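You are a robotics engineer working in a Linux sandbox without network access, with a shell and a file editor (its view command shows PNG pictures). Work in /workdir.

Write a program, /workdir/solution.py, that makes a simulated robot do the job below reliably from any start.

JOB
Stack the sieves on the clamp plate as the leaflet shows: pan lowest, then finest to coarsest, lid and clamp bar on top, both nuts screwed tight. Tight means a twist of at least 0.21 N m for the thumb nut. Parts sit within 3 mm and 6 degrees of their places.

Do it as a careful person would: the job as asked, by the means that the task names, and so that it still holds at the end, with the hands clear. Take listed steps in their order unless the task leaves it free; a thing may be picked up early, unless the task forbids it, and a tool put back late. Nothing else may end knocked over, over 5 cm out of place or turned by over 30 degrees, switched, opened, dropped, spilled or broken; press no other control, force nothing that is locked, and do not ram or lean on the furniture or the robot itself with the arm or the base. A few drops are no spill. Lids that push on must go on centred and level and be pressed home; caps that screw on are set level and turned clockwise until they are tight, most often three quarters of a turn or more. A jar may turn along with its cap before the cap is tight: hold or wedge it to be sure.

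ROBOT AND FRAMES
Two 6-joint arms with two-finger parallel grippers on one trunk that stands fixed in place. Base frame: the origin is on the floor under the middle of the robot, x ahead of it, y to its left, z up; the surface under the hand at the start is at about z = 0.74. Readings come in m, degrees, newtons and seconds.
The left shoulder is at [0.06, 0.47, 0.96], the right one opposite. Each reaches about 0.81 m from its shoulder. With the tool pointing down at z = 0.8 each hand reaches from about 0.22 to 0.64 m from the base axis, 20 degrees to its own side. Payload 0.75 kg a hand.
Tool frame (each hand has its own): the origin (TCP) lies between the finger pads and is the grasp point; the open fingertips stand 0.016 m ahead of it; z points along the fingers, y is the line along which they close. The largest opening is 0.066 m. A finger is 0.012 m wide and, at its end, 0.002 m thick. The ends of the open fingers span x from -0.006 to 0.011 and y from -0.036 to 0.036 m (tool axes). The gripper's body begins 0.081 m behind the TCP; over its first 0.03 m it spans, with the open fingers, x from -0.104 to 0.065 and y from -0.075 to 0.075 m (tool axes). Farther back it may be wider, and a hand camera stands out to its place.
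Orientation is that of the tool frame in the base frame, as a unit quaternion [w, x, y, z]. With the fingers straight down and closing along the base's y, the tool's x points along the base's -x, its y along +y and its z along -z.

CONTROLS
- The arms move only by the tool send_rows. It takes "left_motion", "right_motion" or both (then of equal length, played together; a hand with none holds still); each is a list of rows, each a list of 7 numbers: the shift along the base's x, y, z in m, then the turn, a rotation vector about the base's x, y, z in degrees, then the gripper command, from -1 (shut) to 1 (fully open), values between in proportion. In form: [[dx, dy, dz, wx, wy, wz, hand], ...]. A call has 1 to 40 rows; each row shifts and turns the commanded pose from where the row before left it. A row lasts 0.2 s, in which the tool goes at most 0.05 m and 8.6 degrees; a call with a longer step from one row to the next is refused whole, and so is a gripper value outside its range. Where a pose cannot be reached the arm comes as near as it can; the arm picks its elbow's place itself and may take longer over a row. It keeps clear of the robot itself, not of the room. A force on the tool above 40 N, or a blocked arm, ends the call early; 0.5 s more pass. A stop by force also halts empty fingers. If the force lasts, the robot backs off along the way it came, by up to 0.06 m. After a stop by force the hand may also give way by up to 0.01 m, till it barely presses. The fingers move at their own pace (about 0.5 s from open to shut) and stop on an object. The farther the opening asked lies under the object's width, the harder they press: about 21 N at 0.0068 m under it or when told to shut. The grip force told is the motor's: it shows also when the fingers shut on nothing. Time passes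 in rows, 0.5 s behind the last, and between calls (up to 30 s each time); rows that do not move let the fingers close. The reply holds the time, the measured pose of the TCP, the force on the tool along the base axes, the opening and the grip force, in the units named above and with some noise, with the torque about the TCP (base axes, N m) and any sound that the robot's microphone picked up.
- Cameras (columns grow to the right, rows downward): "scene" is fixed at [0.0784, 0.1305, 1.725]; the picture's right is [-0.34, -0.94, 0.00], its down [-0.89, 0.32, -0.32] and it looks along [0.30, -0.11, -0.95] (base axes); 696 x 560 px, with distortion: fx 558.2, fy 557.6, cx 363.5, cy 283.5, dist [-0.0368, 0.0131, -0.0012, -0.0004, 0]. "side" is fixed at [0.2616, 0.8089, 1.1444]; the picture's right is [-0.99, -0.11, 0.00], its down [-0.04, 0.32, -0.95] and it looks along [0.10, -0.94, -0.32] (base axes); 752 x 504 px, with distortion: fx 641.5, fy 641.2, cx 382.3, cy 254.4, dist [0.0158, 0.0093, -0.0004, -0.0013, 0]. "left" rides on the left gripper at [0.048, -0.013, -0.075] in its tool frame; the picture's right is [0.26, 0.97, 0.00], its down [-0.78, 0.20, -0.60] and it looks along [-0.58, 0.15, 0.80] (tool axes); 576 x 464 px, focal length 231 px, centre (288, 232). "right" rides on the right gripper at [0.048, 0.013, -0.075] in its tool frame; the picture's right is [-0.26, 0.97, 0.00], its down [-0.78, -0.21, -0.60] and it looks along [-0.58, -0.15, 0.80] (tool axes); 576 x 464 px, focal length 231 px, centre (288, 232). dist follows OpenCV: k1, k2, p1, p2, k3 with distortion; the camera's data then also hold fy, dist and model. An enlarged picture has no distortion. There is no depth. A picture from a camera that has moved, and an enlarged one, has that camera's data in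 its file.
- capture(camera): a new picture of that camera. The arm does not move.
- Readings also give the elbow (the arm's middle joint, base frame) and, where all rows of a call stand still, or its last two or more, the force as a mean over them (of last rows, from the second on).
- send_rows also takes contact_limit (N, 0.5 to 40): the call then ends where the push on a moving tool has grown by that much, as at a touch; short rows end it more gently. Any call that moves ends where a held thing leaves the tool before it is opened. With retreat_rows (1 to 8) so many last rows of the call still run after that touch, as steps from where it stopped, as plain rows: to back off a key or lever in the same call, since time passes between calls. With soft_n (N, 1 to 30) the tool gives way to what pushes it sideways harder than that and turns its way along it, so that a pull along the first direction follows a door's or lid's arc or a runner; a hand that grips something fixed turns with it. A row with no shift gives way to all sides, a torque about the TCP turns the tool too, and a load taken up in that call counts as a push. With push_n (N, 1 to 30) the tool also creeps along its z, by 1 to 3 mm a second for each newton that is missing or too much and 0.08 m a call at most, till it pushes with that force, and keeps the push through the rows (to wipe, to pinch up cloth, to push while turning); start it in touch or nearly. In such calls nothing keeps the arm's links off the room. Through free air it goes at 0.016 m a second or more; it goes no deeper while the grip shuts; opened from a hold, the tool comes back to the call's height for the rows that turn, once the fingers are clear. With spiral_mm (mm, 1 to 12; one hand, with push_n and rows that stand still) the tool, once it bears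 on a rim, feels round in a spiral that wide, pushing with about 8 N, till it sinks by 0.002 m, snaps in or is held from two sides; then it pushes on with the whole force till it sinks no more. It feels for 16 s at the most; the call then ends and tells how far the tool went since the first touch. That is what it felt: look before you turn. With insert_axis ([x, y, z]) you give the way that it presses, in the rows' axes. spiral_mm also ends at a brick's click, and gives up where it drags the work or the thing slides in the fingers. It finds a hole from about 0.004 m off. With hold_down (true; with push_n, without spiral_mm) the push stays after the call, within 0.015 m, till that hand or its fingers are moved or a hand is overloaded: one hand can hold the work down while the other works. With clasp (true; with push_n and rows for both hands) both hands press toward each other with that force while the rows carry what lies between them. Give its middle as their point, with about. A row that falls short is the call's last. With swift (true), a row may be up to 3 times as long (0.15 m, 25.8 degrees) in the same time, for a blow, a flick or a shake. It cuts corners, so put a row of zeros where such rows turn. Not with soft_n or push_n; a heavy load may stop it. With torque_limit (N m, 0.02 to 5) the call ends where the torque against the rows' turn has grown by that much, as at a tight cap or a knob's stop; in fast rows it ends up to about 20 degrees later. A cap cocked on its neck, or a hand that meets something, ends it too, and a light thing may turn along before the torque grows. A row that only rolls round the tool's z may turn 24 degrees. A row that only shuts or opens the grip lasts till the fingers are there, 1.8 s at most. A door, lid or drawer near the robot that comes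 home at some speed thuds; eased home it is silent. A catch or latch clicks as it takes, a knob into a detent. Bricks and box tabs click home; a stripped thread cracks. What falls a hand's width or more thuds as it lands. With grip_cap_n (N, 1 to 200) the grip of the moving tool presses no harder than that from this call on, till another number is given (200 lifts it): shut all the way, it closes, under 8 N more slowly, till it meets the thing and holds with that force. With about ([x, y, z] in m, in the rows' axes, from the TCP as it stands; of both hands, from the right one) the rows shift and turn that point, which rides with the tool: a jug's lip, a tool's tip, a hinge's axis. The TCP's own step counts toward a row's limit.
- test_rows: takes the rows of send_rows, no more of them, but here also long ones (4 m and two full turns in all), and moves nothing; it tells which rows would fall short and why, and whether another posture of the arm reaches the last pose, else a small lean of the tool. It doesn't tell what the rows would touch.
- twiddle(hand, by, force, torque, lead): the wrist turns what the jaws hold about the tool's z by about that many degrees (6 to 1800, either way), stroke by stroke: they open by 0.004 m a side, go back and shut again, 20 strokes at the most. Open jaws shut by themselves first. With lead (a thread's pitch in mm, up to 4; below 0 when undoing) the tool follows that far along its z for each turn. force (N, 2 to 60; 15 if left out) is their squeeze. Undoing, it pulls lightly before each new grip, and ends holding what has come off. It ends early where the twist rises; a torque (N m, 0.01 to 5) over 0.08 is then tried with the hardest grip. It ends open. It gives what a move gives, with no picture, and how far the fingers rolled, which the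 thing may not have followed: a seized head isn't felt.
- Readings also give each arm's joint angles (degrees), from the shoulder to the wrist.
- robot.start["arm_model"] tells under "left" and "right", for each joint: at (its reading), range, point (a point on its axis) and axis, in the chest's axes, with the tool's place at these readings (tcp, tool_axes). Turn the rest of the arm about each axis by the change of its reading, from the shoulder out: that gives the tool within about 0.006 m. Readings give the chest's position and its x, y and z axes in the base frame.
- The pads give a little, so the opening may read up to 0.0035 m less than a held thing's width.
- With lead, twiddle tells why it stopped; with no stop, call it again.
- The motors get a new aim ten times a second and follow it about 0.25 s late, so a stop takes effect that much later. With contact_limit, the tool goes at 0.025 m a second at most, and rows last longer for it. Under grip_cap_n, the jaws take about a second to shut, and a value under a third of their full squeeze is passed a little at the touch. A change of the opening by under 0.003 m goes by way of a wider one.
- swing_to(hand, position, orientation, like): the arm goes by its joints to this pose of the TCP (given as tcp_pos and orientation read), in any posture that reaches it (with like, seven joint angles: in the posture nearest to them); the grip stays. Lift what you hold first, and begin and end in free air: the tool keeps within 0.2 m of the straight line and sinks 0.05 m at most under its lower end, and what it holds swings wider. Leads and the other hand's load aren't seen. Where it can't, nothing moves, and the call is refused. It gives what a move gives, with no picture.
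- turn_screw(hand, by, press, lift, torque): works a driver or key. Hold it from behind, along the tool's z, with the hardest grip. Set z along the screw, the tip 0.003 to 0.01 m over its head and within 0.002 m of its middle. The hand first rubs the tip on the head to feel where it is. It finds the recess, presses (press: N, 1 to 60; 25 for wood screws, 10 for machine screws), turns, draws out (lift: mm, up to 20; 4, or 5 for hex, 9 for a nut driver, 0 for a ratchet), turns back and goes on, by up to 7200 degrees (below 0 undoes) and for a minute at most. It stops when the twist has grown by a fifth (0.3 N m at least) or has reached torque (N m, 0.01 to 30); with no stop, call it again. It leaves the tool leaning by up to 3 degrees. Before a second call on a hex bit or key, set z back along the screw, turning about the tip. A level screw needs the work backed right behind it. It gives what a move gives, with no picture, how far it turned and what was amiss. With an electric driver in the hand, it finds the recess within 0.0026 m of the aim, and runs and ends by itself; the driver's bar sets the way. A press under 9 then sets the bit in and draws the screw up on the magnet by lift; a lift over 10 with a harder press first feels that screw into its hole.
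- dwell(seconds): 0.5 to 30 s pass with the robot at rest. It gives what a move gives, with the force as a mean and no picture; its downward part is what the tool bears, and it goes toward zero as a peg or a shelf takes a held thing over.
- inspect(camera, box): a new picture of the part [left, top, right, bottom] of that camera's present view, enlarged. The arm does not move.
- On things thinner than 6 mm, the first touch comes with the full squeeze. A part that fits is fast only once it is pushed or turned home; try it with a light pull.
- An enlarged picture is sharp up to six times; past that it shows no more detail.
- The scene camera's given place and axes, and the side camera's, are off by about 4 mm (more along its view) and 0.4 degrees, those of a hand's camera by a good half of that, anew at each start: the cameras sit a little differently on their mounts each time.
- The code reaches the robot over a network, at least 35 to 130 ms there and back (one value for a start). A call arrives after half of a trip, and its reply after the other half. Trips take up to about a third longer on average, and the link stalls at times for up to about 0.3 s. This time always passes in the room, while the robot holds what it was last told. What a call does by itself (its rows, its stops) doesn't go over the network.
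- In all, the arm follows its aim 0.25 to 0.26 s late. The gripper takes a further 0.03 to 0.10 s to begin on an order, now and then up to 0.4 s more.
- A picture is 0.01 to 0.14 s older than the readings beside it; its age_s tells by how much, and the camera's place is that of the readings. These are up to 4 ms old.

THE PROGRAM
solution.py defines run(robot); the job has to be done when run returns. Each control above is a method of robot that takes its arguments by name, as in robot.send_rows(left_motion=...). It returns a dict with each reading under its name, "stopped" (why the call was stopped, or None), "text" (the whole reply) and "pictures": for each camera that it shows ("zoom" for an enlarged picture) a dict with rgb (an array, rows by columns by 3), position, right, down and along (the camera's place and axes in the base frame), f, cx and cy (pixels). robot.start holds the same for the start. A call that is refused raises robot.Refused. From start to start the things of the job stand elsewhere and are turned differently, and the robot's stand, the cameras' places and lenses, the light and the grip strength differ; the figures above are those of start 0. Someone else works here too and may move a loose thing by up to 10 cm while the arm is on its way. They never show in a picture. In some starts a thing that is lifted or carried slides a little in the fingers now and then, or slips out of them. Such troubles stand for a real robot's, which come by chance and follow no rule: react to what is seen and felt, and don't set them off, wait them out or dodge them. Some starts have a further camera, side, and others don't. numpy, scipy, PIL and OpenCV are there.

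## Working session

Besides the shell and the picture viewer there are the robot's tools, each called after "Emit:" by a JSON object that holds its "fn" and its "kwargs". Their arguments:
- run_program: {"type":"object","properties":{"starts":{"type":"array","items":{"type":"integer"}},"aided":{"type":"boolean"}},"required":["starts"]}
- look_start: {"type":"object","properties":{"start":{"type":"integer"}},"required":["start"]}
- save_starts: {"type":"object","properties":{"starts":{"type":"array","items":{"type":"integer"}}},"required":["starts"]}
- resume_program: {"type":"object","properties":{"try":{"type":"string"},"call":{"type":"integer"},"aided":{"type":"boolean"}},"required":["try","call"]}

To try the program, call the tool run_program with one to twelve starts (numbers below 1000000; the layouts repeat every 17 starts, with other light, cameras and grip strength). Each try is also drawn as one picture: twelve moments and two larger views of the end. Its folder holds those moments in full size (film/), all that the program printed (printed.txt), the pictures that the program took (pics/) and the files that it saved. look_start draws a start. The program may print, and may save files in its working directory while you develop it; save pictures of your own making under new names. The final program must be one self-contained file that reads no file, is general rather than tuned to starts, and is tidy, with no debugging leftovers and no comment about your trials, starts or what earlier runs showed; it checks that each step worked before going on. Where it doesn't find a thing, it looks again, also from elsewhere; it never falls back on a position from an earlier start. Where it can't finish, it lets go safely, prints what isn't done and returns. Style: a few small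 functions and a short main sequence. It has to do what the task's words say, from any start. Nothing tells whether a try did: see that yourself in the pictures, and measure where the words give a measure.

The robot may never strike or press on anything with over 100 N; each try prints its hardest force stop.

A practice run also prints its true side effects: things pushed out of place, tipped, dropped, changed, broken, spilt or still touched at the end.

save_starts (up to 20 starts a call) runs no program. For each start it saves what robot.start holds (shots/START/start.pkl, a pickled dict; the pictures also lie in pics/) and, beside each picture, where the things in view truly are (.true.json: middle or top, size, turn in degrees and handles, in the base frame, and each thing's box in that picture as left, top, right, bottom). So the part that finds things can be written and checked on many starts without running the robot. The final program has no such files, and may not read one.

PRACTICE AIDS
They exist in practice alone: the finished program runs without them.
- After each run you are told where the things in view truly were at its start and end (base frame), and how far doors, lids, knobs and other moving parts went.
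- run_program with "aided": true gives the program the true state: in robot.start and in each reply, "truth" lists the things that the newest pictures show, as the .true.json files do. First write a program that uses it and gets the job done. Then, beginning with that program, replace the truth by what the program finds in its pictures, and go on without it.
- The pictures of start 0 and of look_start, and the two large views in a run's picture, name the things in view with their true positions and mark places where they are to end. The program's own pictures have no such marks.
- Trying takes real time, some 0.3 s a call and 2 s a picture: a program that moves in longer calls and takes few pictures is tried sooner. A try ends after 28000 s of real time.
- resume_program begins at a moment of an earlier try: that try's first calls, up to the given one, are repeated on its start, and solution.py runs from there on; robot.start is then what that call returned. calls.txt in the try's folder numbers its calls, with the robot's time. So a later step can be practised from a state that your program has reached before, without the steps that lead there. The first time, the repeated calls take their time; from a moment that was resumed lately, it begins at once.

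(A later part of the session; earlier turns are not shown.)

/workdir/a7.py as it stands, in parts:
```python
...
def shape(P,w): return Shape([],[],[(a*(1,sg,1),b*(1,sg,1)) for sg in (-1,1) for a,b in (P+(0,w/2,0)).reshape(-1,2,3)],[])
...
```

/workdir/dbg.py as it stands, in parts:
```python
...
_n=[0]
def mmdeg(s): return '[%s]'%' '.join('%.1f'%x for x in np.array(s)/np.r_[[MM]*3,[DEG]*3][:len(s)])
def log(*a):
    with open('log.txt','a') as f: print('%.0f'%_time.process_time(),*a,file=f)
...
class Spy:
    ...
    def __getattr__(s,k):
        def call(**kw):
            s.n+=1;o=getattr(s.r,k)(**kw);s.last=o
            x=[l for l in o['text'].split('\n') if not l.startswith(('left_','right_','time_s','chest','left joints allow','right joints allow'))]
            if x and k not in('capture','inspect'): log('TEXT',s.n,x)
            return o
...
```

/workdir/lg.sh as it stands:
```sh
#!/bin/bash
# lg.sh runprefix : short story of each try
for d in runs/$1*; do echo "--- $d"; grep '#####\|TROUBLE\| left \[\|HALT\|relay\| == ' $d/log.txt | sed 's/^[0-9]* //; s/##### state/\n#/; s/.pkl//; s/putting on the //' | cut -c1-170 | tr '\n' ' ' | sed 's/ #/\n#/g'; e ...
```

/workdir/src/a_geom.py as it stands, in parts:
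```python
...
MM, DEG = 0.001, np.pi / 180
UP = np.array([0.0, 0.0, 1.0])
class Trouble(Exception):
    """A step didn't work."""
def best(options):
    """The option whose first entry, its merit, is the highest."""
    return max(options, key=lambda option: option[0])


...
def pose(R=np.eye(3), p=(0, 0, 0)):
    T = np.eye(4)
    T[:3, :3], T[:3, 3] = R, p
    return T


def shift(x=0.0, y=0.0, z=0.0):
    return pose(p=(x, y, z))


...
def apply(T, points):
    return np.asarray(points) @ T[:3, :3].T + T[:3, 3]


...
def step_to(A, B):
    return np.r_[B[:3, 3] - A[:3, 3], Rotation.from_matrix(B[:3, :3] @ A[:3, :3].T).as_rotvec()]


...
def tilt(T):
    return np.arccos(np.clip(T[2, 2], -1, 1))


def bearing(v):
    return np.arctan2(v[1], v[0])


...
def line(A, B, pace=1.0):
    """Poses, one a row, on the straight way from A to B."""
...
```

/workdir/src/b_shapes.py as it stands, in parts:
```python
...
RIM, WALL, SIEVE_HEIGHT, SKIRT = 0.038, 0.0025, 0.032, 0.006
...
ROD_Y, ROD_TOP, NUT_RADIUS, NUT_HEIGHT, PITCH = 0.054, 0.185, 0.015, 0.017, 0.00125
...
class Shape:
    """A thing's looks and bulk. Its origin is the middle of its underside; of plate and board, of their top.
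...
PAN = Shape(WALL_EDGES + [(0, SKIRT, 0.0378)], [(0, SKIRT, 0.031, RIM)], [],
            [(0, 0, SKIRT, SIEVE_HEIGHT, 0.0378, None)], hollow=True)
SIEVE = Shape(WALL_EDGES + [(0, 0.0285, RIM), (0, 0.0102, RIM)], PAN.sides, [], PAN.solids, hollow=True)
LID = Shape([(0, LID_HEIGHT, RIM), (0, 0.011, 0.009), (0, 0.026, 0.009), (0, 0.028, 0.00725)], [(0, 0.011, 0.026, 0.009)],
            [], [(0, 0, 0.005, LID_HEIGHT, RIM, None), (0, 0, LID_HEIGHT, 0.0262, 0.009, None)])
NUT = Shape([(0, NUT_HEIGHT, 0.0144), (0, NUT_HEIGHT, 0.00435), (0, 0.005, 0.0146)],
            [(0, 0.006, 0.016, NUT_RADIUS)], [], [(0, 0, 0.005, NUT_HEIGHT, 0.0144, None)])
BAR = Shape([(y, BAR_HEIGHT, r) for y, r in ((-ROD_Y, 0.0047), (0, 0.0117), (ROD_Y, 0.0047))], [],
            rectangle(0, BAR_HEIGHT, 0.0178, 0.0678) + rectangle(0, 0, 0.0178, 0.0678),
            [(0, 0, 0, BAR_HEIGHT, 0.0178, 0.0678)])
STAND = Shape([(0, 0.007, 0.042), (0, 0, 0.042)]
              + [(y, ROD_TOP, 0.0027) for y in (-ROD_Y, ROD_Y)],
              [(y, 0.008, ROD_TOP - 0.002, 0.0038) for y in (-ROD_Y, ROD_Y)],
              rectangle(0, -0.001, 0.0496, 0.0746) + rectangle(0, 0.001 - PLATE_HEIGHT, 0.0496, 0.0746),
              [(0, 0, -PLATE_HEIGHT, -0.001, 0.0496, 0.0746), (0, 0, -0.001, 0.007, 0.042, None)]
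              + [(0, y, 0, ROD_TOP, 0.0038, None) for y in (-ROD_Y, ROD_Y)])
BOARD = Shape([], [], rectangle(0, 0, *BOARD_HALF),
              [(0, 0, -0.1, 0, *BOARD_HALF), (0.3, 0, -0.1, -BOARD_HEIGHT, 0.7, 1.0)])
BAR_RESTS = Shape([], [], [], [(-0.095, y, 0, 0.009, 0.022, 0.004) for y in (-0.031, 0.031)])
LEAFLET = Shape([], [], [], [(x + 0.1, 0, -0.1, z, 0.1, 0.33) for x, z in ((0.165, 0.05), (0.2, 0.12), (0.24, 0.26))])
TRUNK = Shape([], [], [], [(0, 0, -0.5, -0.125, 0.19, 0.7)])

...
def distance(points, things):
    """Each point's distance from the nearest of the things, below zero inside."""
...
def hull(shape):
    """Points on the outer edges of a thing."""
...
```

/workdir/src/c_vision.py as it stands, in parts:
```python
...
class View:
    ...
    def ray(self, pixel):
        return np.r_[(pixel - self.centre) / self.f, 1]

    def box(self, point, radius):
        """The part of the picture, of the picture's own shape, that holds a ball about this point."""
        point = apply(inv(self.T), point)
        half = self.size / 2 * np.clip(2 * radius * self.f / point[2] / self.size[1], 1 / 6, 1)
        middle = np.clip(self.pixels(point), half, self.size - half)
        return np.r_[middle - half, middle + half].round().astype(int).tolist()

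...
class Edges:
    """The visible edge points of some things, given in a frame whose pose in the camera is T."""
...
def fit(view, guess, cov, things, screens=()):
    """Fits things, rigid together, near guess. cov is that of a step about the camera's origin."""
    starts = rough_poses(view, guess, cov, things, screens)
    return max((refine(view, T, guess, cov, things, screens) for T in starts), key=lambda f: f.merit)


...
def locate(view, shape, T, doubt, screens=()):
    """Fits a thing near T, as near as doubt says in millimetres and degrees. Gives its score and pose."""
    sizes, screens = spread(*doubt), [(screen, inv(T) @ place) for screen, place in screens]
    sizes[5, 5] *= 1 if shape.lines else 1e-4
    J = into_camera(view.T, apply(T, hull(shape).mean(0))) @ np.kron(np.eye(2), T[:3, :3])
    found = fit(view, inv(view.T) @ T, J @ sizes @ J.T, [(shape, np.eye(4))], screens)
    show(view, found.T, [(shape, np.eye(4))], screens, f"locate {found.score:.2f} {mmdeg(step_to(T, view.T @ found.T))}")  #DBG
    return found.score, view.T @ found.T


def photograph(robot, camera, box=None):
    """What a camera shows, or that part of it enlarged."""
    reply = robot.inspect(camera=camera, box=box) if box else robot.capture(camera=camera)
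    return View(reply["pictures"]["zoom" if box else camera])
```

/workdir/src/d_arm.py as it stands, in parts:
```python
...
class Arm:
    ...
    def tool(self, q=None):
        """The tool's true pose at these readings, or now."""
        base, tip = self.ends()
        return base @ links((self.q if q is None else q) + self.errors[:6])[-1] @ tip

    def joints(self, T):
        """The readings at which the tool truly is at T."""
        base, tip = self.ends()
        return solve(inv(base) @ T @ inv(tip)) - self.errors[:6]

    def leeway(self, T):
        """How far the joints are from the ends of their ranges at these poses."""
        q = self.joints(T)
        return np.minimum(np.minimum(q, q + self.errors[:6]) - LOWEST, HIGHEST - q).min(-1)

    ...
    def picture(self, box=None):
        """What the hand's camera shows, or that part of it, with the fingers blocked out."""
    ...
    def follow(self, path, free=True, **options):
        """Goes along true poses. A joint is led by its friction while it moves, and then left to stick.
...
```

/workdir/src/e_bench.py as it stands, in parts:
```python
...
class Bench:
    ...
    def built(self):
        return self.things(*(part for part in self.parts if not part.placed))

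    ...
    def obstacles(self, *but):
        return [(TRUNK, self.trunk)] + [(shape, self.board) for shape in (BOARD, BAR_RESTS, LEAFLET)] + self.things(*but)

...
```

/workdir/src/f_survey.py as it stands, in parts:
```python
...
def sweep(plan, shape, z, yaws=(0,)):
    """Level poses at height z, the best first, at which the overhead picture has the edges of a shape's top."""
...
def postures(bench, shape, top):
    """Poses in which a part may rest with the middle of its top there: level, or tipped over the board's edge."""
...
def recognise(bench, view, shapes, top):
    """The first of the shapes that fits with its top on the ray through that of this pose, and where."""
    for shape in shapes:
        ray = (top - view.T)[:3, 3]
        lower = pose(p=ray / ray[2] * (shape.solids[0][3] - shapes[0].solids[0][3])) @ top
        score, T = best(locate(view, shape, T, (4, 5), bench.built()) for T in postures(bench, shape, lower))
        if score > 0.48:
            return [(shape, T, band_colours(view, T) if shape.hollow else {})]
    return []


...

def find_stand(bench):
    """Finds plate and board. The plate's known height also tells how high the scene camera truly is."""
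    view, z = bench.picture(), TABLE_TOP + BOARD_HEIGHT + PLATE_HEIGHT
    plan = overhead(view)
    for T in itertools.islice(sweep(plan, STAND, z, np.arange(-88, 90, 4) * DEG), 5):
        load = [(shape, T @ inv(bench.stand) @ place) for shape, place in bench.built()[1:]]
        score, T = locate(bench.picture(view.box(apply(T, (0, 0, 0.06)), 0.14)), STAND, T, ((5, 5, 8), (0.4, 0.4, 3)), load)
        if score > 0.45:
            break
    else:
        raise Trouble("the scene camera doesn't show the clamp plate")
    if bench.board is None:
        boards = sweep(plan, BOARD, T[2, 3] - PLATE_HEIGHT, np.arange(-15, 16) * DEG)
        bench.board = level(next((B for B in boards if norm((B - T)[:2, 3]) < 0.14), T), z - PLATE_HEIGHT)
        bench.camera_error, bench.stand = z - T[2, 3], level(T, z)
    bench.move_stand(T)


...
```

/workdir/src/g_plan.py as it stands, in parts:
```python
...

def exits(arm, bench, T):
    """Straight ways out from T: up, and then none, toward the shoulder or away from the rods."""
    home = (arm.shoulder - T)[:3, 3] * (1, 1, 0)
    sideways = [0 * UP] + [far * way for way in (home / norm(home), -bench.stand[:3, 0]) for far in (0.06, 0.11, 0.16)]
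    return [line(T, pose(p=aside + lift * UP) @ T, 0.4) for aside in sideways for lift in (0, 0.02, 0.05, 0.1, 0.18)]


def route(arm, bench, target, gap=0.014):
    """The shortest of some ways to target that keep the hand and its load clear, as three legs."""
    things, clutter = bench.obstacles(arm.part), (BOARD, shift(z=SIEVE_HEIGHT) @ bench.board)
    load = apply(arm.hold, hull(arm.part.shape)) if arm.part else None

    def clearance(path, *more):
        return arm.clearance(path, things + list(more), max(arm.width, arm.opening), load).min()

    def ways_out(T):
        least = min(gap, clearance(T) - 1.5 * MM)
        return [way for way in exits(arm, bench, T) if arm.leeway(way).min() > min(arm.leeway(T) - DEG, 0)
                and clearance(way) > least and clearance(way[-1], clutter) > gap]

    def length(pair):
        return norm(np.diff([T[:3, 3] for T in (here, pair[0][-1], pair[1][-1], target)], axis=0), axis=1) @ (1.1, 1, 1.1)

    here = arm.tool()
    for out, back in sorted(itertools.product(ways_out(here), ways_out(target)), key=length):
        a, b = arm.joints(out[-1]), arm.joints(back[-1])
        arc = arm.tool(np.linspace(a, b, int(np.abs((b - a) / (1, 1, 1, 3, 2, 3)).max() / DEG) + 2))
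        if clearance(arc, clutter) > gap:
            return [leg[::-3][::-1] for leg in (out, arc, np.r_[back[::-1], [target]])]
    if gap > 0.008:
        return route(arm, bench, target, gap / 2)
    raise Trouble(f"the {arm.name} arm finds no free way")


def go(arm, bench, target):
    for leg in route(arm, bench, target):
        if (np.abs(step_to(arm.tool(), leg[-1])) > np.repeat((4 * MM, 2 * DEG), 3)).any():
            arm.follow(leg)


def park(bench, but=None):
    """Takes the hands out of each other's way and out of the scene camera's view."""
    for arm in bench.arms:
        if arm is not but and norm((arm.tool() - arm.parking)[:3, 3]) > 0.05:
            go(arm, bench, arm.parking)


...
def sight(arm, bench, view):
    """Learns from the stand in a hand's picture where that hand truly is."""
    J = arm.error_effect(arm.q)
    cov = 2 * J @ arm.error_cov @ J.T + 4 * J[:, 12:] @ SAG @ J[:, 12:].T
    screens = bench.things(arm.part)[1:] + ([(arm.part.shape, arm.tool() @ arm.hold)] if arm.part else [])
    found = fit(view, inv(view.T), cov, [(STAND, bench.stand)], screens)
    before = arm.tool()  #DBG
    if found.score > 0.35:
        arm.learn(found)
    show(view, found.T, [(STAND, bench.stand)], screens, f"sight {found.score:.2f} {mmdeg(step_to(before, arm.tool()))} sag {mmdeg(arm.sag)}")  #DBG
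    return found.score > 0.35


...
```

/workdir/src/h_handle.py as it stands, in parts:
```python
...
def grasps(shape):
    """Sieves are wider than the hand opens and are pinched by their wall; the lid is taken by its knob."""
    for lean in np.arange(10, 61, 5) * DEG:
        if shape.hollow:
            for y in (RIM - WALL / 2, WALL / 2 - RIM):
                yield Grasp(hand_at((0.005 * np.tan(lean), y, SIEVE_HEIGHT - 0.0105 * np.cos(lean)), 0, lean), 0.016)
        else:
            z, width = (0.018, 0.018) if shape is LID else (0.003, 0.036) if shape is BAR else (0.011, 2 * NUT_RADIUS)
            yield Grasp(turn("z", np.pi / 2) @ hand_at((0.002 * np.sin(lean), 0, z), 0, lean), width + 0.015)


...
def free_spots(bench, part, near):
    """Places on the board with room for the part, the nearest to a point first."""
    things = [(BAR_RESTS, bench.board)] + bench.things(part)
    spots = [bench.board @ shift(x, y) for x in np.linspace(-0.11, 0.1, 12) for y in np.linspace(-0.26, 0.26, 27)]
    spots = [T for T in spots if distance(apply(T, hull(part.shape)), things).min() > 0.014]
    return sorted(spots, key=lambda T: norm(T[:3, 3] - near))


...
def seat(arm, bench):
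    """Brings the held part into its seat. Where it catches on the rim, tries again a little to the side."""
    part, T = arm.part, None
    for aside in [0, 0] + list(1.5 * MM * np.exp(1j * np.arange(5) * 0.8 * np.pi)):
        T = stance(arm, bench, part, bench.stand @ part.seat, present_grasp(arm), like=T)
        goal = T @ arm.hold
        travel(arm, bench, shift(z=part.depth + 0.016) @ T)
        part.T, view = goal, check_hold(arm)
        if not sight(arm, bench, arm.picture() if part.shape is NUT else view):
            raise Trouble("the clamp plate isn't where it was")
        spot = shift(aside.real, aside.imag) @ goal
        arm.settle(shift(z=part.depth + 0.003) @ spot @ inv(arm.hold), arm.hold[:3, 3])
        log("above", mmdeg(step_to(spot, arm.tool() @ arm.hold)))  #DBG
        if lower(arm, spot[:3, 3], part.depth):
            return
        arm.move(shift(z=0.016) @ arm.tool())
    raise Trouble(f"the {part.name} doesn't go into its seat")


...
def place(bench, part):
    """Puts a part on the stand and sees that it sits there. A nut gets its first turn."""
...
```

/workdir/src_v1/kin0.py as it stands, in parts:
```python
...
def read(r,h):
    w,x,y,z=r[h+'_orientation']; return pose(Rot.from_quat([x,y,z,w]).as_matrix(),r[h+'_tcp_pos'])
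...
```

```bash
cd /workdir && python3 - <<'E'
import re
def sub(f,a,b):
    s=open(f).read(); assert s.count(a)==1,(f,a,s.count(a)); open(f,'w').write(s.replace(a,b))
f='src/g_plan.py'
s=open(f).read()
i,j=s.index('def exits'),s.index('def park')
s=s[:i]+'''def exits(arm, bench, T):
    """Straight ways out from T: up, and also toward the shoulder, out from between the rods or to the arm's side."""
    home = (arm.shoulder - T)[:3, 3] * (1, 1, 0)
    ways = home / norm(home), -bench.stand[:3, 0], arm.side * bench.stand[:3, 1]
    sideways = [0 * UP] + [far * way for way in ways for far in (0.06, 0.11, 0.16)]
    return [line(T, pose(p=aside + lift * UP) @ T, 0.4) for aside in sideways for lift in (0, 0.02, 0.05, 0.1, 0.18)]


def route(arm, bench, start, target, gap):
    """The shortest of some ways that keep the hand and its load this far from everything, as three legs."""
    things, clutter = bench.obstacles(arm.part), (BOARD, shift(z=SIEVE_HEIGHT) @ bench.board)
    load = apply(arm.hold, hull(arm.part.shape)) if arm.part else None

    def clearance(path, *more):
        return arm.clearance(path, things + list(more), max(arm.width, arm.opening), load).min()

    def ways_out(T):
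        least = min(gap, clearance(T) - 1.5 * MM)
        return [way for way in exits(arm, bench, T) if arm.leeway(way).min() > min(arm.leeway(T) - DEG, 0)
                and clearance(way) > least and clearance(way[-1], clutter) > gap]

    def length(pair):
        return norm(np.diff([T[:3, 3] for T in (start, pair[0][-1], pair[1][-1], target)], axis=0), axis=1) @ (1.1, 1, 1.1)

    for out, back in sorted(itertools.product(ways_out(start), ways_out(target)), key=length):
        a, b = arm.joints(out[-1]), arm.joints(back[-1])
        arc = arm.tool(np.linspace(a, b, int(np.abs((b - a) / (1, 1, 1, 3, 2, 3)).max() / DEG) + 2))
        if clearance(arc, clutter) > gap:
            return [leg[::-3][::-1] for leg in (out, arc, np.r_[back[::-1], [target]])]
    return []


def go(arm, bench, target):
    """Takes a free way to target, if need be by way of the arm's parking place."""
    for gap, stops in itertools.product((0.014, 0.006), ([target], [arm.parking, target])):
        routes = [route(arm, bench, A, B, gap) for A, B in zip([arm.tool()] + stops, stops)]
        if all(routes):
            break
    else:
        raise Trouble(f"the {arm.name} arm finds no free way")
    for leg in itertools.chain(*routes):
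        if (np.abs(step_to(arm.tool(), leg[-1])) > np.repeat((4 * MM, 2 * DEG), 3)).any():
            arm.follow(leg)


'''+s[j:]
open(f,'w').write(s)
sub(f,'''    """Learns from the stand in a hand's picture where that hand truly is."""
''','''    """Learns from the stand in a hand's picture where that hand truly is. False if the stand is amiss in it."""
''')
sub(f,'''    found = fit(view, inv(view.T), cov, [(STAND, bench.stand)], screens)
''','''    if len(Edges(view, inv(view.T), [(STAND, bench.stand)], screens).points) < 50:
        log("sight: stand hidden")  #DBG
        return True
    found = fit(view, inv(view.T), cov, [(STAND, bench.stand)], screens)
''')
f='src/f_survey.py'
sub(f,'''    for T in itertools.islice(sweep(plan, STAND, z, np.arange(-88, 90, 4) * DEG), 5):
''','''    for T in itertools.islice(stand_guesses(plan, z, bench.stand), 6):
''')
sub(f,'''def find_stand(bench):''','''def stand_guesses(plan, z, last):
    """Where the stand may be. Once it is known, and partly hidden by the stack: there, or near there."""
    if last is None:
        return sweep(plan, STAND, z, np.arange(-88, 90, 4) * DEG)
    others = sweep(plan, STAND, z, bearing(last[:, 0]) + np.arange(-32, 33, 4) * DEG)
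    return itertools.chain([last], (T for T in others if norm((T - last)[:3, 3]) < 0.13))


def find_stand(bench):''')
sub(f,'''        ray = (top - view.T)[:3, 3]
        lower = pose(p=ray / ray[2] * (shape.solids[0][3] - shapes[0].solids[0][3])) @ top
        score, T = best(locate(view, shape, T, (4, 5), bench.built()) for T in postures(bench, shape, lower))
''','''        ray, rests = (top - view.T)[:3, 3], shape is BAR and norm((top - bench.board @ BAR_HOME)[:2, 3]) < 0.03
        rise = shape.solids[0][3] - shapes[0].solids[0][3] + rests * BAR_HOME[2, 3]
        guesses = postures(bench, shape, pose(p=ray / ray[2] * rise) @ top)
        doubt = (4, 5) if len(guesses) > 1 else ((4, 4, 1.5), (1, 1, 5))
        score, T = best(locate(view, shape, T, doubt, bench.built()) for T in guesses)
''')
sub('src/b_shapes.py','''BAR_RESTS = Shape([], [], [], [(-0.095, y, 0, 0.009, 0.022, 0.004) for y in (-0.031, 0.031)])
''','''BAR_RESTS = Shape([], [], [], [(-0.095, y, 0, 0.009, 0.022, 0.004) for y in (-0.031, 0.031)])
BAR_HOME = shift(-0.095, 0, 0.009)
''')
f='src/h_handle.py'
sub(f,'''        else:
            z, width = (0.018, 0.018) if shape is LID else (0.003, 0.036) if shape is BAR else (0.011, 2 * NUT_RADIUS)
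            yield''','''        for z, width in {LID: [(0.018, 0.018)], BAR: [(0.003, 0.036), (0.007, 0.036)], NUT: [(0.011, 0.03)]}.get(shape, ()):
            yield''')
sub(f,'''    spots = [T for T in spots if distance(apply(T, hull(part.shape)), things).min() > 0.014]
    return sorted(spots, key=lambda T: norm(T[:3, 3] - near))''','''    spots = [T for T in spots if distance(apply(T, hull(part.shape)), things).min() > 0.014]
    return [bench.board @ BAR_HOME] * (part.shape is BAR) + sorted(spots, key=lambda T: norm(T[:3, 3] - near))''')
sub(f,'''        if lower(arm, spot[:3, 3], part.depth):
            return
''','''        if lower(arm, spot[:3, 3], part.depth):
            return
        stalled(arm, bench)  #DBG
''')
sub('src/c_vision.py','''f"locate {found.score:.2f} {mmdeg(step_to(T, view.T @ found.T))}")''','''f"locate {found.score:.2f} {mmdeg(step_to(T, view.T @ found.T))}{versus(shape, view.T @ found.T)}")''')
open('dbg.py','a').write('''_truth={}
def versus(shape,T):
    h={id(SIEVE):.032,id(PAN):.032,id(LID):.028,id(BAR):.008,id(NUT):.017}.get(id(shape))
    if not h or not _truth.get('now'): return ''
    c=apply(T,(0,0,h/2));t=min(_truth['now'],key=lambda t:norm(c-t['centre']) if 'centre' in t else 9)
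    return ' ERR %s %s tilt %.1f/%s'%(t['name'][:6],mmdeg(c-t['centre']),tilt(T)/DEG,t.get('tilt'))
def stalled(arm,bench):
    if not _truth.get('now'): return
    v=arm.picture();locate(v,arm.part.shape,arm.tool()@arm.hold,(2,3))
    log('stalled',[(t['name'],t['centre'],t['tilt']) for t in _truth['now'] if 'centre' in t and norm(np.array(t['centre'][:2])-bench.stand[:2,3])<.08],bench.stand[:3,3].round(4).tolist())
    for c in ('side',):
        try: v=photograph(bench.robot,c);cv2.imwrite('stall%d.jpg'%_n[0],photograph(bench.robot,c,v.box((arm.tool()@arm.hold)[:3,3],.1)).rgb[:,:,::-1])
        except bench.robot.Refused: pass
''')
sub('dbg.py',"s.last=o\n","s.last=o\n            if o.get('pictures'): _truth['now']=o.get('truth')\n")
E
./st.sh runs/033_start21/state203.pkl ""; python3 b2.py | sed -n 6p; rm -f d0*.jpg
```

```text
[37.86 39.45 56.24 -0.95 72.05  0.82] 12.4765748171181 Traceback (most recent call last):
  File "/workdir/b2.py", line 16, in <module>
    try: print([len(x) for x in route(a,b,S)])
                                ~~~~~^^^^^^^
TypeError: route() missing 2 required positional arguments: 'target' and 'gap'
```

Emit:
{"fn": "resume_program", "kwargs": {"try": "033_start21", "call": 203, "aided": true}}

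```text
start 21: the program ran to its end; ended at 1587 s after 605 calls; force stops 0; side effects: none; picture: runs/034_start21/film.png
truly, at the start (base frame, m): sieve pan middle [0.422, 0.145, 0.766], turned -90.0 degrees; finest sieve middle [0.537, -0.245, 0.766], turned -90.0 degrees; fine sieve middle [0.354, -0.271, 0.765], turned 36.0 degrees; medium sieve middle [0.335, 0.269, 0.762], turned -151.0 degrees; coarse sieve middle [0.621, -0.14, 0.766], turned -105.0 degrees; coarsest sieve middle [0.557, 0.184, 0.766], turned -175.0 degrees; sieve lid middle [0.596, 0.312, 0.764], turned 97.0 degrees; clamp bar middle [0.412, 0.005, 0.763], turned -90.0 degrees; thumb nut middle [0.494, -0.334, 0.748], turned 13.0 degrees; thumb nut middle [0.332, -0.112, 0.748], turned -178.0 degrees; sieve clamp plate middle [0.537, 0.005, 0.851], turned -90.0 degrees; sieve kit board middle [0.507, 0.005, 0.749], turned -90.0 degrees
truly, at the end (base frame, m): sieve pan middle [0.53, -0.001, 0.785], turned -170.0 degrees; finest sieve middle [0.53, -0.001, 0.811], turned -15.0 degrees; fine sieve middle [0.53, -0.002, 0.837], turned -21.0 degrees; medium sieve middle [0.53, -0.002, 0.863], turned 132.0 degrees; coarse sieve middle [0.53, -0.003, 0.889], turned -104.0 degrees; coarsest sieve middle [0.53, -0.003, 0.915], turned 145.0 degrees; sieve lid middle [0.531, -0.003, 0.939], turned 31.0 degrees; clamp bar middle [0.53, -0.002, 0.938], turned -96.0 degrees; thumb nut middle [0.524, -0.054, 0.951], turned 77.0 degrees; thumb nut middle [0.535, 0.053, 0.951], turned 5.0 degrees
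Setback: the left hand has no room with the medium sieve
Setback: the right nut isn't between the fingers
Setback: the right arm fell short
Setback: stopped in row 4 (right hand): the held thing left the tool; the commanded pose is now the measured one
Setback: the right hand has no room with the right nut
Setback: stopped in row 5 (right hand): the held thing left the tool; the commanded pose is now the measured one
Setback: the right arm fell short
Not done: putting on the right nut, tightening the right nut, tightening the left nut
```

```bash
cd /workdir; ./lg.sh 034; awk '/putting on the medium/,/putting on the left nut/' runs/034_start21/log.txt | grep -v 'band\|spotted' | sed 's/^[0-9]* //; s/sag.*//' | cut -c1-330 | head -60
```

```text
--- runs/034_start21

#203 medium sieve t= None 17:05:40 == medium sieve 1.79 left 25 TROUBLE the left hand has no room with the medium sieve attempt>put_on>place>seat>stance == medium sieve 2.2 left 35 left [1.0 -0.5 -0.2] 0.3 
#283 coarse sieve t= None 17:07:36 == coarse sieve 2.25 right 30 left [-1.7 -1.1 -0.8] 0.6 
#319 coarsest sieve t= None 17:08:19 == coarsest sieve 2.19 left 30 left [-1.5 -0.7 0.0] 0.4 
#356 lid t= None 17:09:09 == lid 2.04 left 35 left [0.9 -1.1 -0.7] 1.0 
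#407 clamp bar t= None 17:10:17 == clamp bar 1.89 right 50 left [0.4 0.5 -0.9] 0.5 
#469 left nut t= None 17:11:57 == left nut 2.26 left 25 left [0.5 -0.5 -0.3] 0.6 
#620 right nut t= None 17:20:54 == right nut 2.08 right 25 left [1.5 0.5 0.1] 0.0 HALT stopped in row 3 (right hand): the held thing left the tool; the commanded pose is now the measured one [34.2, 39.6, 0.0, 54.4, 26.9, 58.8, -51.5] [-13.7, -8.4, -4.3 TROUBLE the right nut isn't between the fingers attempt>put_on>run_down>turn_nut == right nut 2.26 right 30 HALT the right arm fell short [42.0, 38.1, 0.0, 54.3, -0.3, 58.5, 0.8] [-4.7, -4.6, -14.8] TROUBLE the right arm fell short attempt>put_on>place>fetch>pick>move>follow>halt HALT stopped in row 4 (right hand): the held thing left the tool; the commanded pose is now the measured one [42.0, 38.9, 0.0, 46.2, -0.1, 64.2, 0.5] [16.9, 15.7, 3.5] TROUBLE stopped in row 4 (right hand): the held thing left the tool; the commanded pose is now the measured one attempt>clear_hands>set_down>travel>go>follow>send>halt == right nut 2.27 right 25 TROUBLE the right hand has no room with the right nut attempt>put_on>place>seat>stance HALT stopped in row 5 (right hand): the held thing left the tool; the commanded pose is now the measured one [42.2, 45.8, 0.0, 28.0, 0.1, 79.8, -0.1] [18.4, 17.3, 5.3] TROUBLE stopped in row 5 (right hand): the held thing left the tool; the commanded pose is now the measured one attempt>clear_hands>set_down>travel>go>follow>send>halt HALT the right arm fell short [-20.0, -31.1, 0.0, 114.5, 3.8, 92.3, -21.1] [0.1, 1.3, 2.5] TROUBLE the right arm fell short attempt>clear_hands>park>go>follow>halt 
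#804 end t= 1586.2 17:32:42 
##### state203.pkl putting on the medium sieve t= None 17:05:40
== medium sieve 1.79 left 25
d001 locate 0.80 [-1.0 -0.2 1.4 -0.5 1.1 -0.1] ERR medium [8.0 -1.4 -0.3] tilt 9.6/10
d002 locate 0.79 [0.0 0.0 0.3 -0.1 -0.3 -0.0] ERR medium [8.0 -1.3 0.0] tilt 9.9/10
at grasp [0.4 -0.3 0.6 0.1 0.2 0.0]
shut [0.8 -0.6 0.8 -0.2 -0.1 0.3] 0.0014 30.3
d003 locate 0.75 [1.4 -0.4 1.1 0.9 -0.1 0.1] ERR medium [8.1 -1.9 0.1] tilt 9.7/10
d004 locate 0.72 [0.2 -0.4 0.0 -1.2 -0.5 0.0] ERR medium [7.5 -2.7 -0.4] tilt 1.4/1
d005 sight 0.81 [-0.1 0.1 0.0 -0.0 0.0 -0.0] 
above [1.0 1.0 11.8 0.1 -0.1 0.1]
down 5 [2.5 -0.2 8.0]
down 2 [2.9 -0.1 7.7]
down -1 [3.6 0.1 7.9]
d006 locate 0.73 [0.0 -0.0 -0.0 0.0 -0.1 -0.0] ERR medium [7.2 -2.1 -0.6] tilt 0.8/1
stalled [('sieve pan', [0.537, 0.005, 0.785], 0), ('finest sieve', [0.537, 0.005, 0.811], 0), ('fine sieve', [0.536, 0.005, 0.837], 0), ('medium sieve', [0.54, 0.006, 0.871], 1), ('sieve clamp plate', [0.537, 0.005, 0.851], 0), ('sieve kit board', [0.507, 0.005, 0.749], 0)] [0.5439, 0.003, 0.768]
TROUBLE the left hand has no room with the medium sieve attempt>put_on>place>seat>stance
down 8 [1.2 0.0 7.0]
down 5 [-0.3 2.4 1.0]
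d007 locate 0.69 [0.0 -0.0 0.6 -0.0 -0.3 0.0]
stand moved 0.05611415854336162
d008 locate 0.80 [0.5 -2.1 -0.9 -0.5 -0.5 0.0] ERR medium [6.0 -1.6 -0.9] tilt 0.7/0
d009 locate 0.74 [2.9 -3.5 -0.9 0.2 0.4 0.0] ERR coarse [6.4 -2.9 -0.9] tilt 0.4/0
d010 locate 0.74 [0.6 2.2 -1.5 0.1 0.4 -0.0] ERR coarse [8.5 -2.5 -1.5] tilt 0.4/0
d011 locate 0.30 [3.3 1.9 2.9 5.0 -6.4 -0.0] ERR sieve  [3.0 -7.5 4.8] tilt 8.1/0
d012 locate 0.28 [2.2 8.2 -0.4 13.3 -1.1 0.3] ERR sieve  [3.4 -7.1 2.5] tilt 1.2/0
d013 locate 0.30 [4.1 1.8 2.4 4.9 -7.7 -0.0] ERR sieve  [3.5 -7.5 4.2] tilt 9.1/0
d014 locate 0.25 [5.2 2.8 0.5 7.2 -9.6 2.2] ERR sieve  [4.0 -10.8 3.0] tilt 11.4/0
d015 locate 0.82 [0.6 1.3 -2.0 0.1 -0.8 -0.0] ERR sieve  [9.6 -2.7 -2.0] tilt 0.8/0
d016 locate 0.81 [0.4 3.0 -1.9 12.9 -0.6 0.2] ERR sieve  [9.5 -2.7 -1.7] tilt 0.7/0
d017 locate 0.68 [0.1 -1.3 -2.1 -1.2 0.9 -0.6] ERR clamp  [7.3 -1.7 -2.1] tilt 1.5/0
d018 locate 0.61 [0.7 -2.4 -3.0 -0.2 -0.1 -0.0] ERR thumb  [6.1 1.2 7.5] tilt 0.3/0
d019 locate 0.57 [-3.1 -2.5 -4.1 -0.3 12.8 -0.1] ERR thumb  [6.5 1.1 7.0] tilt 3.2/0
d020 locate 0.41 [-3.0 -2.1 -0.7 -2.3 12.7 -1.5] ERR thumb  [8.6 1.9 11.9] tilt 19.5/0
d021 locate 0.28 [-2.5 -2.5 -1.3 -3.2 13.4 -3.4] ERR thumb  [10.6 1.7 13.1] tilt 33.8/0
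d022 locate 0.66 [0.3 -1.5 -3.5 0.9 -0.4 0.0] ERR thumb  [3.4 1.8 7.0] tilt 1.0/0
d023 locate 0.65 [-0.0 -5.2 -2.7 -13.9 -0.2 -0.0] ERR thumb  [3.0 2.7 8.4] tilt 2.1/0
d024 locate 0.62 [-0.5 -8.0 -2.6 -27.9 0.1 0.0] ERR thumb  [2.6 3.8 10.4] tilt 4.1/0
d025 locate 0.26 [0.1 1.0 -0.4 -1.8 -1.3 -1.4] ERR thumb  [2.9 10.8 13.0] tilt 45.2/0
== medium sieve 2.2 left 35
d026 locate 0.77 [-0.1 -0.1 0.5 1.0 0.7 0.0] ERR medium [6.1 -1.9 -0.3] tilt 0.5/0
d027 locate 0.70 [0.2 0.1 0.2 -0.1 -0.3 -0.0] ERR medium [6.2 -1.8 -0.2] tilt 0.3/0
at grasp [0.1 -0.0 0.1 -0.0 -0.6 -0.0]
shut [-0.7 -0.2 0.3 -0.1 -0.4 0.0] 0.0021 30.0
d028 locate 0.71 [0.0 -1.3 1.0 0.4 -1.2 -0.0] ERR medium [7.2 -1.6 -0.6] tilt 1.1/1
d029 locate 0.72 [0.2 -0.0 -0.1 -0.1 0.0 0.0] ERR medium [7.5 -2.0 -0.3] tilt 0.4/1
d030 sight 0.82 [-0.3 0.1 0.3 0.0 -0.0 0.0] 
above [0.2 -0.5 9.3 -0.1 0.2 -0.2]
down 5 [0.3 0.0 7.6]
down 2 [0.2 1.0 4.5]
down -1 [1.4 -1.1 0.1]
d031 locate 0.71 [-0.4 0.6 -0.3 -0.3 -0.3 -0.0] ERR medium [6.8 -2.6 -0.2] tilt 0.3/0
left [1.0 -0.5 -0.2] 0.3
##### state283.pkl putting on the coarse sieve t= None 17:07:36
== coarse sieve 2.25 right 30
d032 locate 0.73 [-0.4 0.5 0.8 -0.0 0.0 0.0] ERR coarse [6.0 -2.4 -0.1] tilt 0.4/0
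d033 locate 0.68 [0.1 0.0 0.1 0.4 -0.6 -0.0] ERR coarse [5.9 -2.4 -0.0] tilt 0.6/0
at grasp [-1.0 -1.2 -1.0 0.2 -0.2 -0.0]
shut [-0.9 -1.3 -0.7 0.3 -0.2 0.2] 0.0016 29.9
d034 locate 0.71 [-0.9 -0.4 -1.1 0.7 0.3 -0.0] ERR coarse [6.1 -2.3 0.1] tilt 1.1/1
d035 locate 0.72 [-0.4 0.2 -0.2 0.6 0.4 -0.0] ERR coarse [6.6 -1.8 -0.0] tilt 1.3/2
```

```bash
cd /workdir && awk '/putting on the lid/,0' runs/034_start21/log.txt | grep -v 'band\|spotted\|locate 0.[0-3]' | sed 's/^[0-9]* //; s/sag.*//; s/the commanded pose is now the measured one//' | cut -c1-230 | head -135 | tr '\n' ';' | sed 's/;d\([0-9]\)/\nd\1/g; s/;#/\n#/g; s/down //g'; grep '^\(469\|500\|620\|660\|804\) ' runs/034_start21/calls.txt
```

```text
##### state356.pkl putting on the lid t= None 17:09:09;== lid 2.04 left 35
d044 locate 0.88 [-1.4 0.5 2.7 0.1 0.1 0.0] ERR sieve  [8.2 -2.2 0.6] tilt 0.7/0
d045 locate 0.86 [0.2 0.0 -0.0 -0.2 0.2 -0.0] ERR sieve  [8.4 -2.1 0.6] tilt 0.5/0;at grasp [-0.9 0.2 -0.8 0.0 -0.0 -0.1];shut [-0.4 0.2 -0.4 -0.1 -0.3 -0.1] 0.017 29.7
d046 locate 0.76 [-0.2 -0.1 1.7 -1.1 1.0 -0.0] ERR sieve  [8.5 -2.4 1.3] tilt 1.0/1
d047 locate 0.72 [-0.1 0.0 -0.0 0.0 0.1 0.0] ERR sieve  [7.2 -2.2 -0.2] tilt 0.8/0;sight: stand hidden;above [0.4 0.3 8.7 -0.1 -0.4 -0.2];5 [-0.3 -0.8 4.2];2 [0.6 -1.7 8.0]
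d048 locate 0.74 [0.1 -0.1 -0.1 -0.0 -0.1 -0.0] ERR sieve  [6.9 -2.8 0.3] tilt 0.7/1;stalled [('sieve pan', [0.537, 0.005, 0.785], 0), ('finest sieve', [0.536, 0.005, 0.811], 0), ('fine sieve', [0.536, 0.004, 0.837], 0), ('medium sieve', [0.536, 0.004, 0.863], 0), ('coarse sieve', [0.536, 0.005, 0.889], 0), ('coar
d049 locate 0.72 [0.2 -0.1 -0.1 0.0 -0.1 -0.0] ERR sieve  [7.1 -2.3 0.5] tilt 0.4/1;sight: stand hidden;above [-0.1 -0.1 8.3 -0.5 0.1 -0.6];5 [0.7 -0.2 9.3];2 [-0.7 -0.4 3.9];-1 [-0.5 -0.5 2.5];-4 [-0.5 -0.8 1.0]
d050 locate 0.78 [1.4 -0.3 -1.6 -0.6 -0.8 0.0] ERR sieve  [7.6 -3.0 -0.7] tilt 1.0/0;left [0.9 -1.1 -0.7] 1.0
##### state407.pkl putting on the clamp bar t= None 17:10:17;== clamp bar 1.89 right 50
d051 locate 0.92 [-0.5 2.2 0.5 1.7 -1.3 0.5] ERR clamp  [6.7 0.4 -1.6] tilt 0.6/0
d052 locate 0.86 [-0.2 -1.1 0.8 -0.2 1.0 -0.0] ERR clamp  [6.6 -0.7 -0.8] tilt 0.8/0;at grasp [-0.3 -0.6 -0.7 -0.1 -0.2 0.1];shut [0.9 -0.1 0.1 0.1 -0.2 -0.2] 0.0352 30.5
d053 locate 0.79 [1.2 1.1 0.1 -0.0 -0.7 -0.3] ERR clamp  [6.1 -0.8 -0.7] tilt 0.6/0
d054 locate 0.77 [0.0 -0.2 0.1 -0.1 -0.4 -0.2] ERR clamp  [5.9 -2.4 -0.9] tilt 0.9/1;sight: stand hidden;above [0.7 -0.9 18.4 -0.1 -0.6 0.8];18 [0.1 -0.6 20.0];15 [0.3 -0.2 22.8]
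d055 locate 0.78 [0.0 0.0 0.0 0.1 -0.0 -0.0] ERR clamp  [6.3 -2.1 -0.0] tilt 0.7/0;stalled [('sieve pan', [0.537, 0.005, 0.785], 0), ('finest sieve', [0.536, 0.005, 0.811], 0), ('fine sieve', [0.536, 0.004, 0.837], 0), ('medium sieve', [0.536, 0.004, 0.863], 0), ('coarse sieve', [0.536, 0.005, 0.889], 0), ('coar
d056 locate 0.80 [-0.0 -0.0 0.0 0.1 0.0 0.0] ERR clamp  [6.0 -2.5 -0.7] tilt 0.2/1;sight: stand hidden;above [0.9 -0.0 20.9 -0.1 0.3 -0.8];18 [-0.2 0.3 17.1];15 [-0.7 -0.2 15.4];12 [-0.3 0.3 10.2];9 [0.1 1.2 7.8];6 [-0.6 0.7 2.3];3 [-0.5 0.6 1.5];0 [-0.2 1.2 0.3]
d057 locate 0.95 [0.6 -0.7 -1.1 0.1 -1.4 0.4] ERR sieve  [5.2 -1.6 -1.9] tilt 0.5/0;left [0.4 0.5 -0.9] 0.5
##### state469.pkl putting on the left nut t= None 17:11:57;== left nut 2.26 left 25
d058 locate 0.74 [0.5 -2.1 -7.6 0.5 -0.2 0.0] ERR thumb  [6.5 -1.0 -0.1] tilt 0.4/0
d059 locate 0.77 [0.1 -0.4 -0.1 -0.6 0.1 -0.0] ERR thumb  [6.7 -1.3 -0.1] tilt 0.4/0;at grasp [-0.1 0.2 0.6 -0.3 -0.0 0.2];shut [-0.2 0.1 0.7 -0.3 -0.1 0.2] 0.028 30.1
d060 locate 0.86 [0.2 -0.9 0.9 -0.0 0.2 -0.0] ERR thumb  [6.5 -1.8 -0.5] tilt 0.1/0
d061 locate 0.84 [-0.2 0.0 0.0 0.0 0.1 0.0] ERR thumb  [7.5 -2.8 0.1] tilt 0.2/0
d062 sight 0.74 [0.0 0.1 -0.0 -0.0 -0.0 0.0] ;above [-0.5 0.4 5.3 0.3 0.7 -0.7];2 [0.2 -0.4 8.2];-1 [-0.1 -0.6 3.0];-4 [-0.6 -0.9 0.1];start thread 35
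d063 locate 0.78 [1.2 0.9 -0.2 -0.5 0.1 0.0] ERR thumb  [7.7 -2.5 -0.2] tilt 0.6/0;left [0.5 -0.5 -0.3] 0.6;stroke left 19 35.00000000000003;sight: stand hidden
d064 locate 0.80 [-0.1 -0.0 -0.3 0.1 -0.4 0.0] ERR thumb  [7.5 -2.5 -0.5] tilt 0.3/0
d065 locate 0.86 [-0.3 0.2 0.1 0.2 0.0 -0.0] ERR thumb  [7.3 -2.3 -0.4] tilt 0.2/0;gap [0.1 -0.2 7.1]
d066 locate 0.88 [-0.2 0.7 0.5 0.3 0.0 -0.0] ERR thumb  [7.1 -1.6 0.5] tilt 0.2/0;gap [-0.0 0.4 6.0]
d067 locate 0.85 [0.3 -0.9 -0.4 -0.5 -0.1 0.0] ERR thumb  [7.4 -2.5 -0.4] tilt 0.3/0;gap [0.3 -0.5 4.1]
d068 locate 0.86 [-0.3 0.2 0.3 0.0 0.2 -0.0] ERR thumb  [7.2 -2.3 0.3] tilt 0.4/0;gap [0.0 -0.3 2.8]
d069 locate 0.85 [0.2 -0.4 0.1 -0.1 -0.2 0.0] ERR thumb  [7.4 -2.7 -0.1] tilt 0.4/0;gap [0.2 -0.7 1.4]
d070 locate 0.85 [0.0 0.4 0.2 0.0 0.1 -0.0] ERR thumb  [7.4 -2.3 0.2] tilt 0.4/0;gap [0.3 -0.3 0.7]
d071 locate 0.88 [0.1 -0.1 -0.0 -0.0 -0.1 0.0] ERR thumb  [7.5 -2.5 -0.1] tilt 0.4/0;gap [0.4 -0.5 0.4]
d072 locate 0.85 [0.1 -0.1 0.0 0.0 0.0 -0.0] ERR thumb  [7.6 -2.6 -0.4] tilt 0.4/0;gap [0.5 -0.6 0.1]
##### state620.pkl putting on the right nut t= None 17:20:54;== right nut 2.08 right 25
d073 locate 0.73 [3.2 -4.1 -8.9 -0.9 -0.2 -0.0] ERR thumb  [6.5 -2.1 -1.9] tilt 0.5/0
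d074 locate 0.74 [-0.2 -0.2 0.8 -0.2 0.8 -0.0] ERR thumb  [6.4 -2.2 -1.2] tilt 0.4/0;at grasp [-0.5 -0.5 -0.3 -0.0 -0.2 0.1];shut [-0.3 -0.4 -0.2 0.2 -0.1 -0.1] 0.0288 30.2
d075 locate 0.87 [-0.3 -0.8 -0.4 -0.5 0.5 0.0] ERR thumb  [6.2 -2.3 -2.0] tilt 1.7/2
d076 locate 0.80 [-0.1 -0.1 0.0 -0.1 0.1 0.0] ERR thumb  [6.8 -2.5 -0.4] tilt 0.4/1
d077 sight 0.75 [-0.2 0.2 0.6 0.0 0.0 -0.0] ;above [-1.3 -0.9 4.5 0.2 0.2 0.2];2 [-0.2 -0.2 5.0];-1 [1.1 0.1 4.0];-4 [0.7 0.1 0.5];start thread 30
d078 locate 0.73 [-0.2 0.2 0.9 0.2 0.6 0.0] ERR thumb  [8.1 -1.6 0.2] tilt 0.0/0;left [1.5 0.5 0.1] 0.0;stroke right 19 35.00000000000003;sight: stand hidden
d079 locate 0.78 [-1.4 -0.6 -0.8 0.1 0.1 0.0] ERR thumb  [6.7 -2.2 -0.6] tilt 0.2/0
d080 locate 0.86 [-0.1 0.2 0.1 -0.1 -0.1 -0.0] ERR thumb  [6.6 -2.0 -0.5] tilt 0.1/0;gap [-0.0 0.1 7.0]
d081 locate 0.86 [0.7 0.2 0.1 0.2 -0.1 -0.0] ERR thumb  [7.3 -1.9 0.1] tilt 0.3/0;gap [0.6 0.2 5.6]
d082 locate 0.84 [-0.0 -0.1 0.4 0.0 0.1 0.0] ERR thumb  [7.3 -1.9 -0.0] tilt 0.3/0;gap [0.6 0.2 4.5]
d083 locate 0.85 [-0.2 0.1 0.1 0.0 -0.1 -0.0] ERR thumb  [7.0 -1.9 0.5] tilt 0.3/0;gap [0.4 0.2 3.0]
d084 locate 0.84 [-0.0 -0.1 -0.0 -0.1 0.0 0.0] ERR thumb  [7.0 -1.9 -0.1] tilt 0.3/0;gap [0.4 0.2 1.4];TEXT 759 ['stopped in row 3 (right hand): the held thing left the tool; '];HALT stopped in row 3 (right hand): the held thing left the tool;  [34.2, 39.6, 0.0, 54.4, 26.9, 58.8, -51.5] [-13.7, -8.4, -4.3]
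d085 locate 0.89 [-1.2 -0.7 0.2 -0.0 -0.2 -0.0] ERR thumb  [5.8 -2.6 0.2] tilt 0.3/0;gap [-0.8 -0.5 0.7];TROUBLE the right nut isn't between the fingers attempt>put_on>run_down>turn_nut
d086 locate 0.72 [0.2 -0.2 0.5 0.0 -0.3 -0.0];stand moved 0.3299594409727298;== right nut 2.26 right 30
d090 locate 0.76 [0.7 0.6 0.1 0.4 0.1 0.0] ERR thumb  [6.5 -2.1 0.2] tilt 0.7/0
d091 locate 0.79 [-0.1 -0.4 0.1 -0.5 0.2 0.0] ERR thumb  [6.5 -2.4 0.3] tilt 0.2/0;at grasp [-1.0 -0.2 0.1 0.3 -0.3 -0.3];shut [-0.6 -0.7 0.1 0.2 -0.3 -0.0] 0.0284 30.2;HALT the right arm fell short [42.0, 38.1, 0.0, 54.3, -0.3, 58.5, 0.8] [-4.7, -4.6, -14.8];TROUBLE the right arm fell short attempt>put_on>place>fetch>pick>move>follow>halt;TEXT 783 ['stopped in row 4 (right hand): the held thing left the tool; '];HALT stopped in row 4 (right hand): the held thing left the tool;  [42.0, 38.9, 0.0, 46.2, -0.1, 64.2, 0.5] [16.9, 15.7, 3.5];TROUBLE stopped in row 4 (right hand): the held thing left the tool;  attempt>clear_hands>set_down>travel>go>follow>send>halt
d092 locate 0.71 [-2.2 -1.8 1.0 0.0 -0.5 -2.0];stand moved 5.8756471408992;== right nut 2.27 right 25
d096 locate 0.78 [-4.2 -1.1 0.4 -0.2 0.2 0.0] ERR thumb  [6.3 -1.5 0.7] tilt 0.2/0
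d097 locate 0.76 [0.0 -0.4 -0.3 -0.1 -0.2 0.0] ERR thumb  [6.3 -2.0 0.4] tilt 0.1/0;469 750.7 s capture
500 802.5 s send_rows
620 1145.6 s inspect
660 1213.2 s capture
804 1586.2 s send_rows
```

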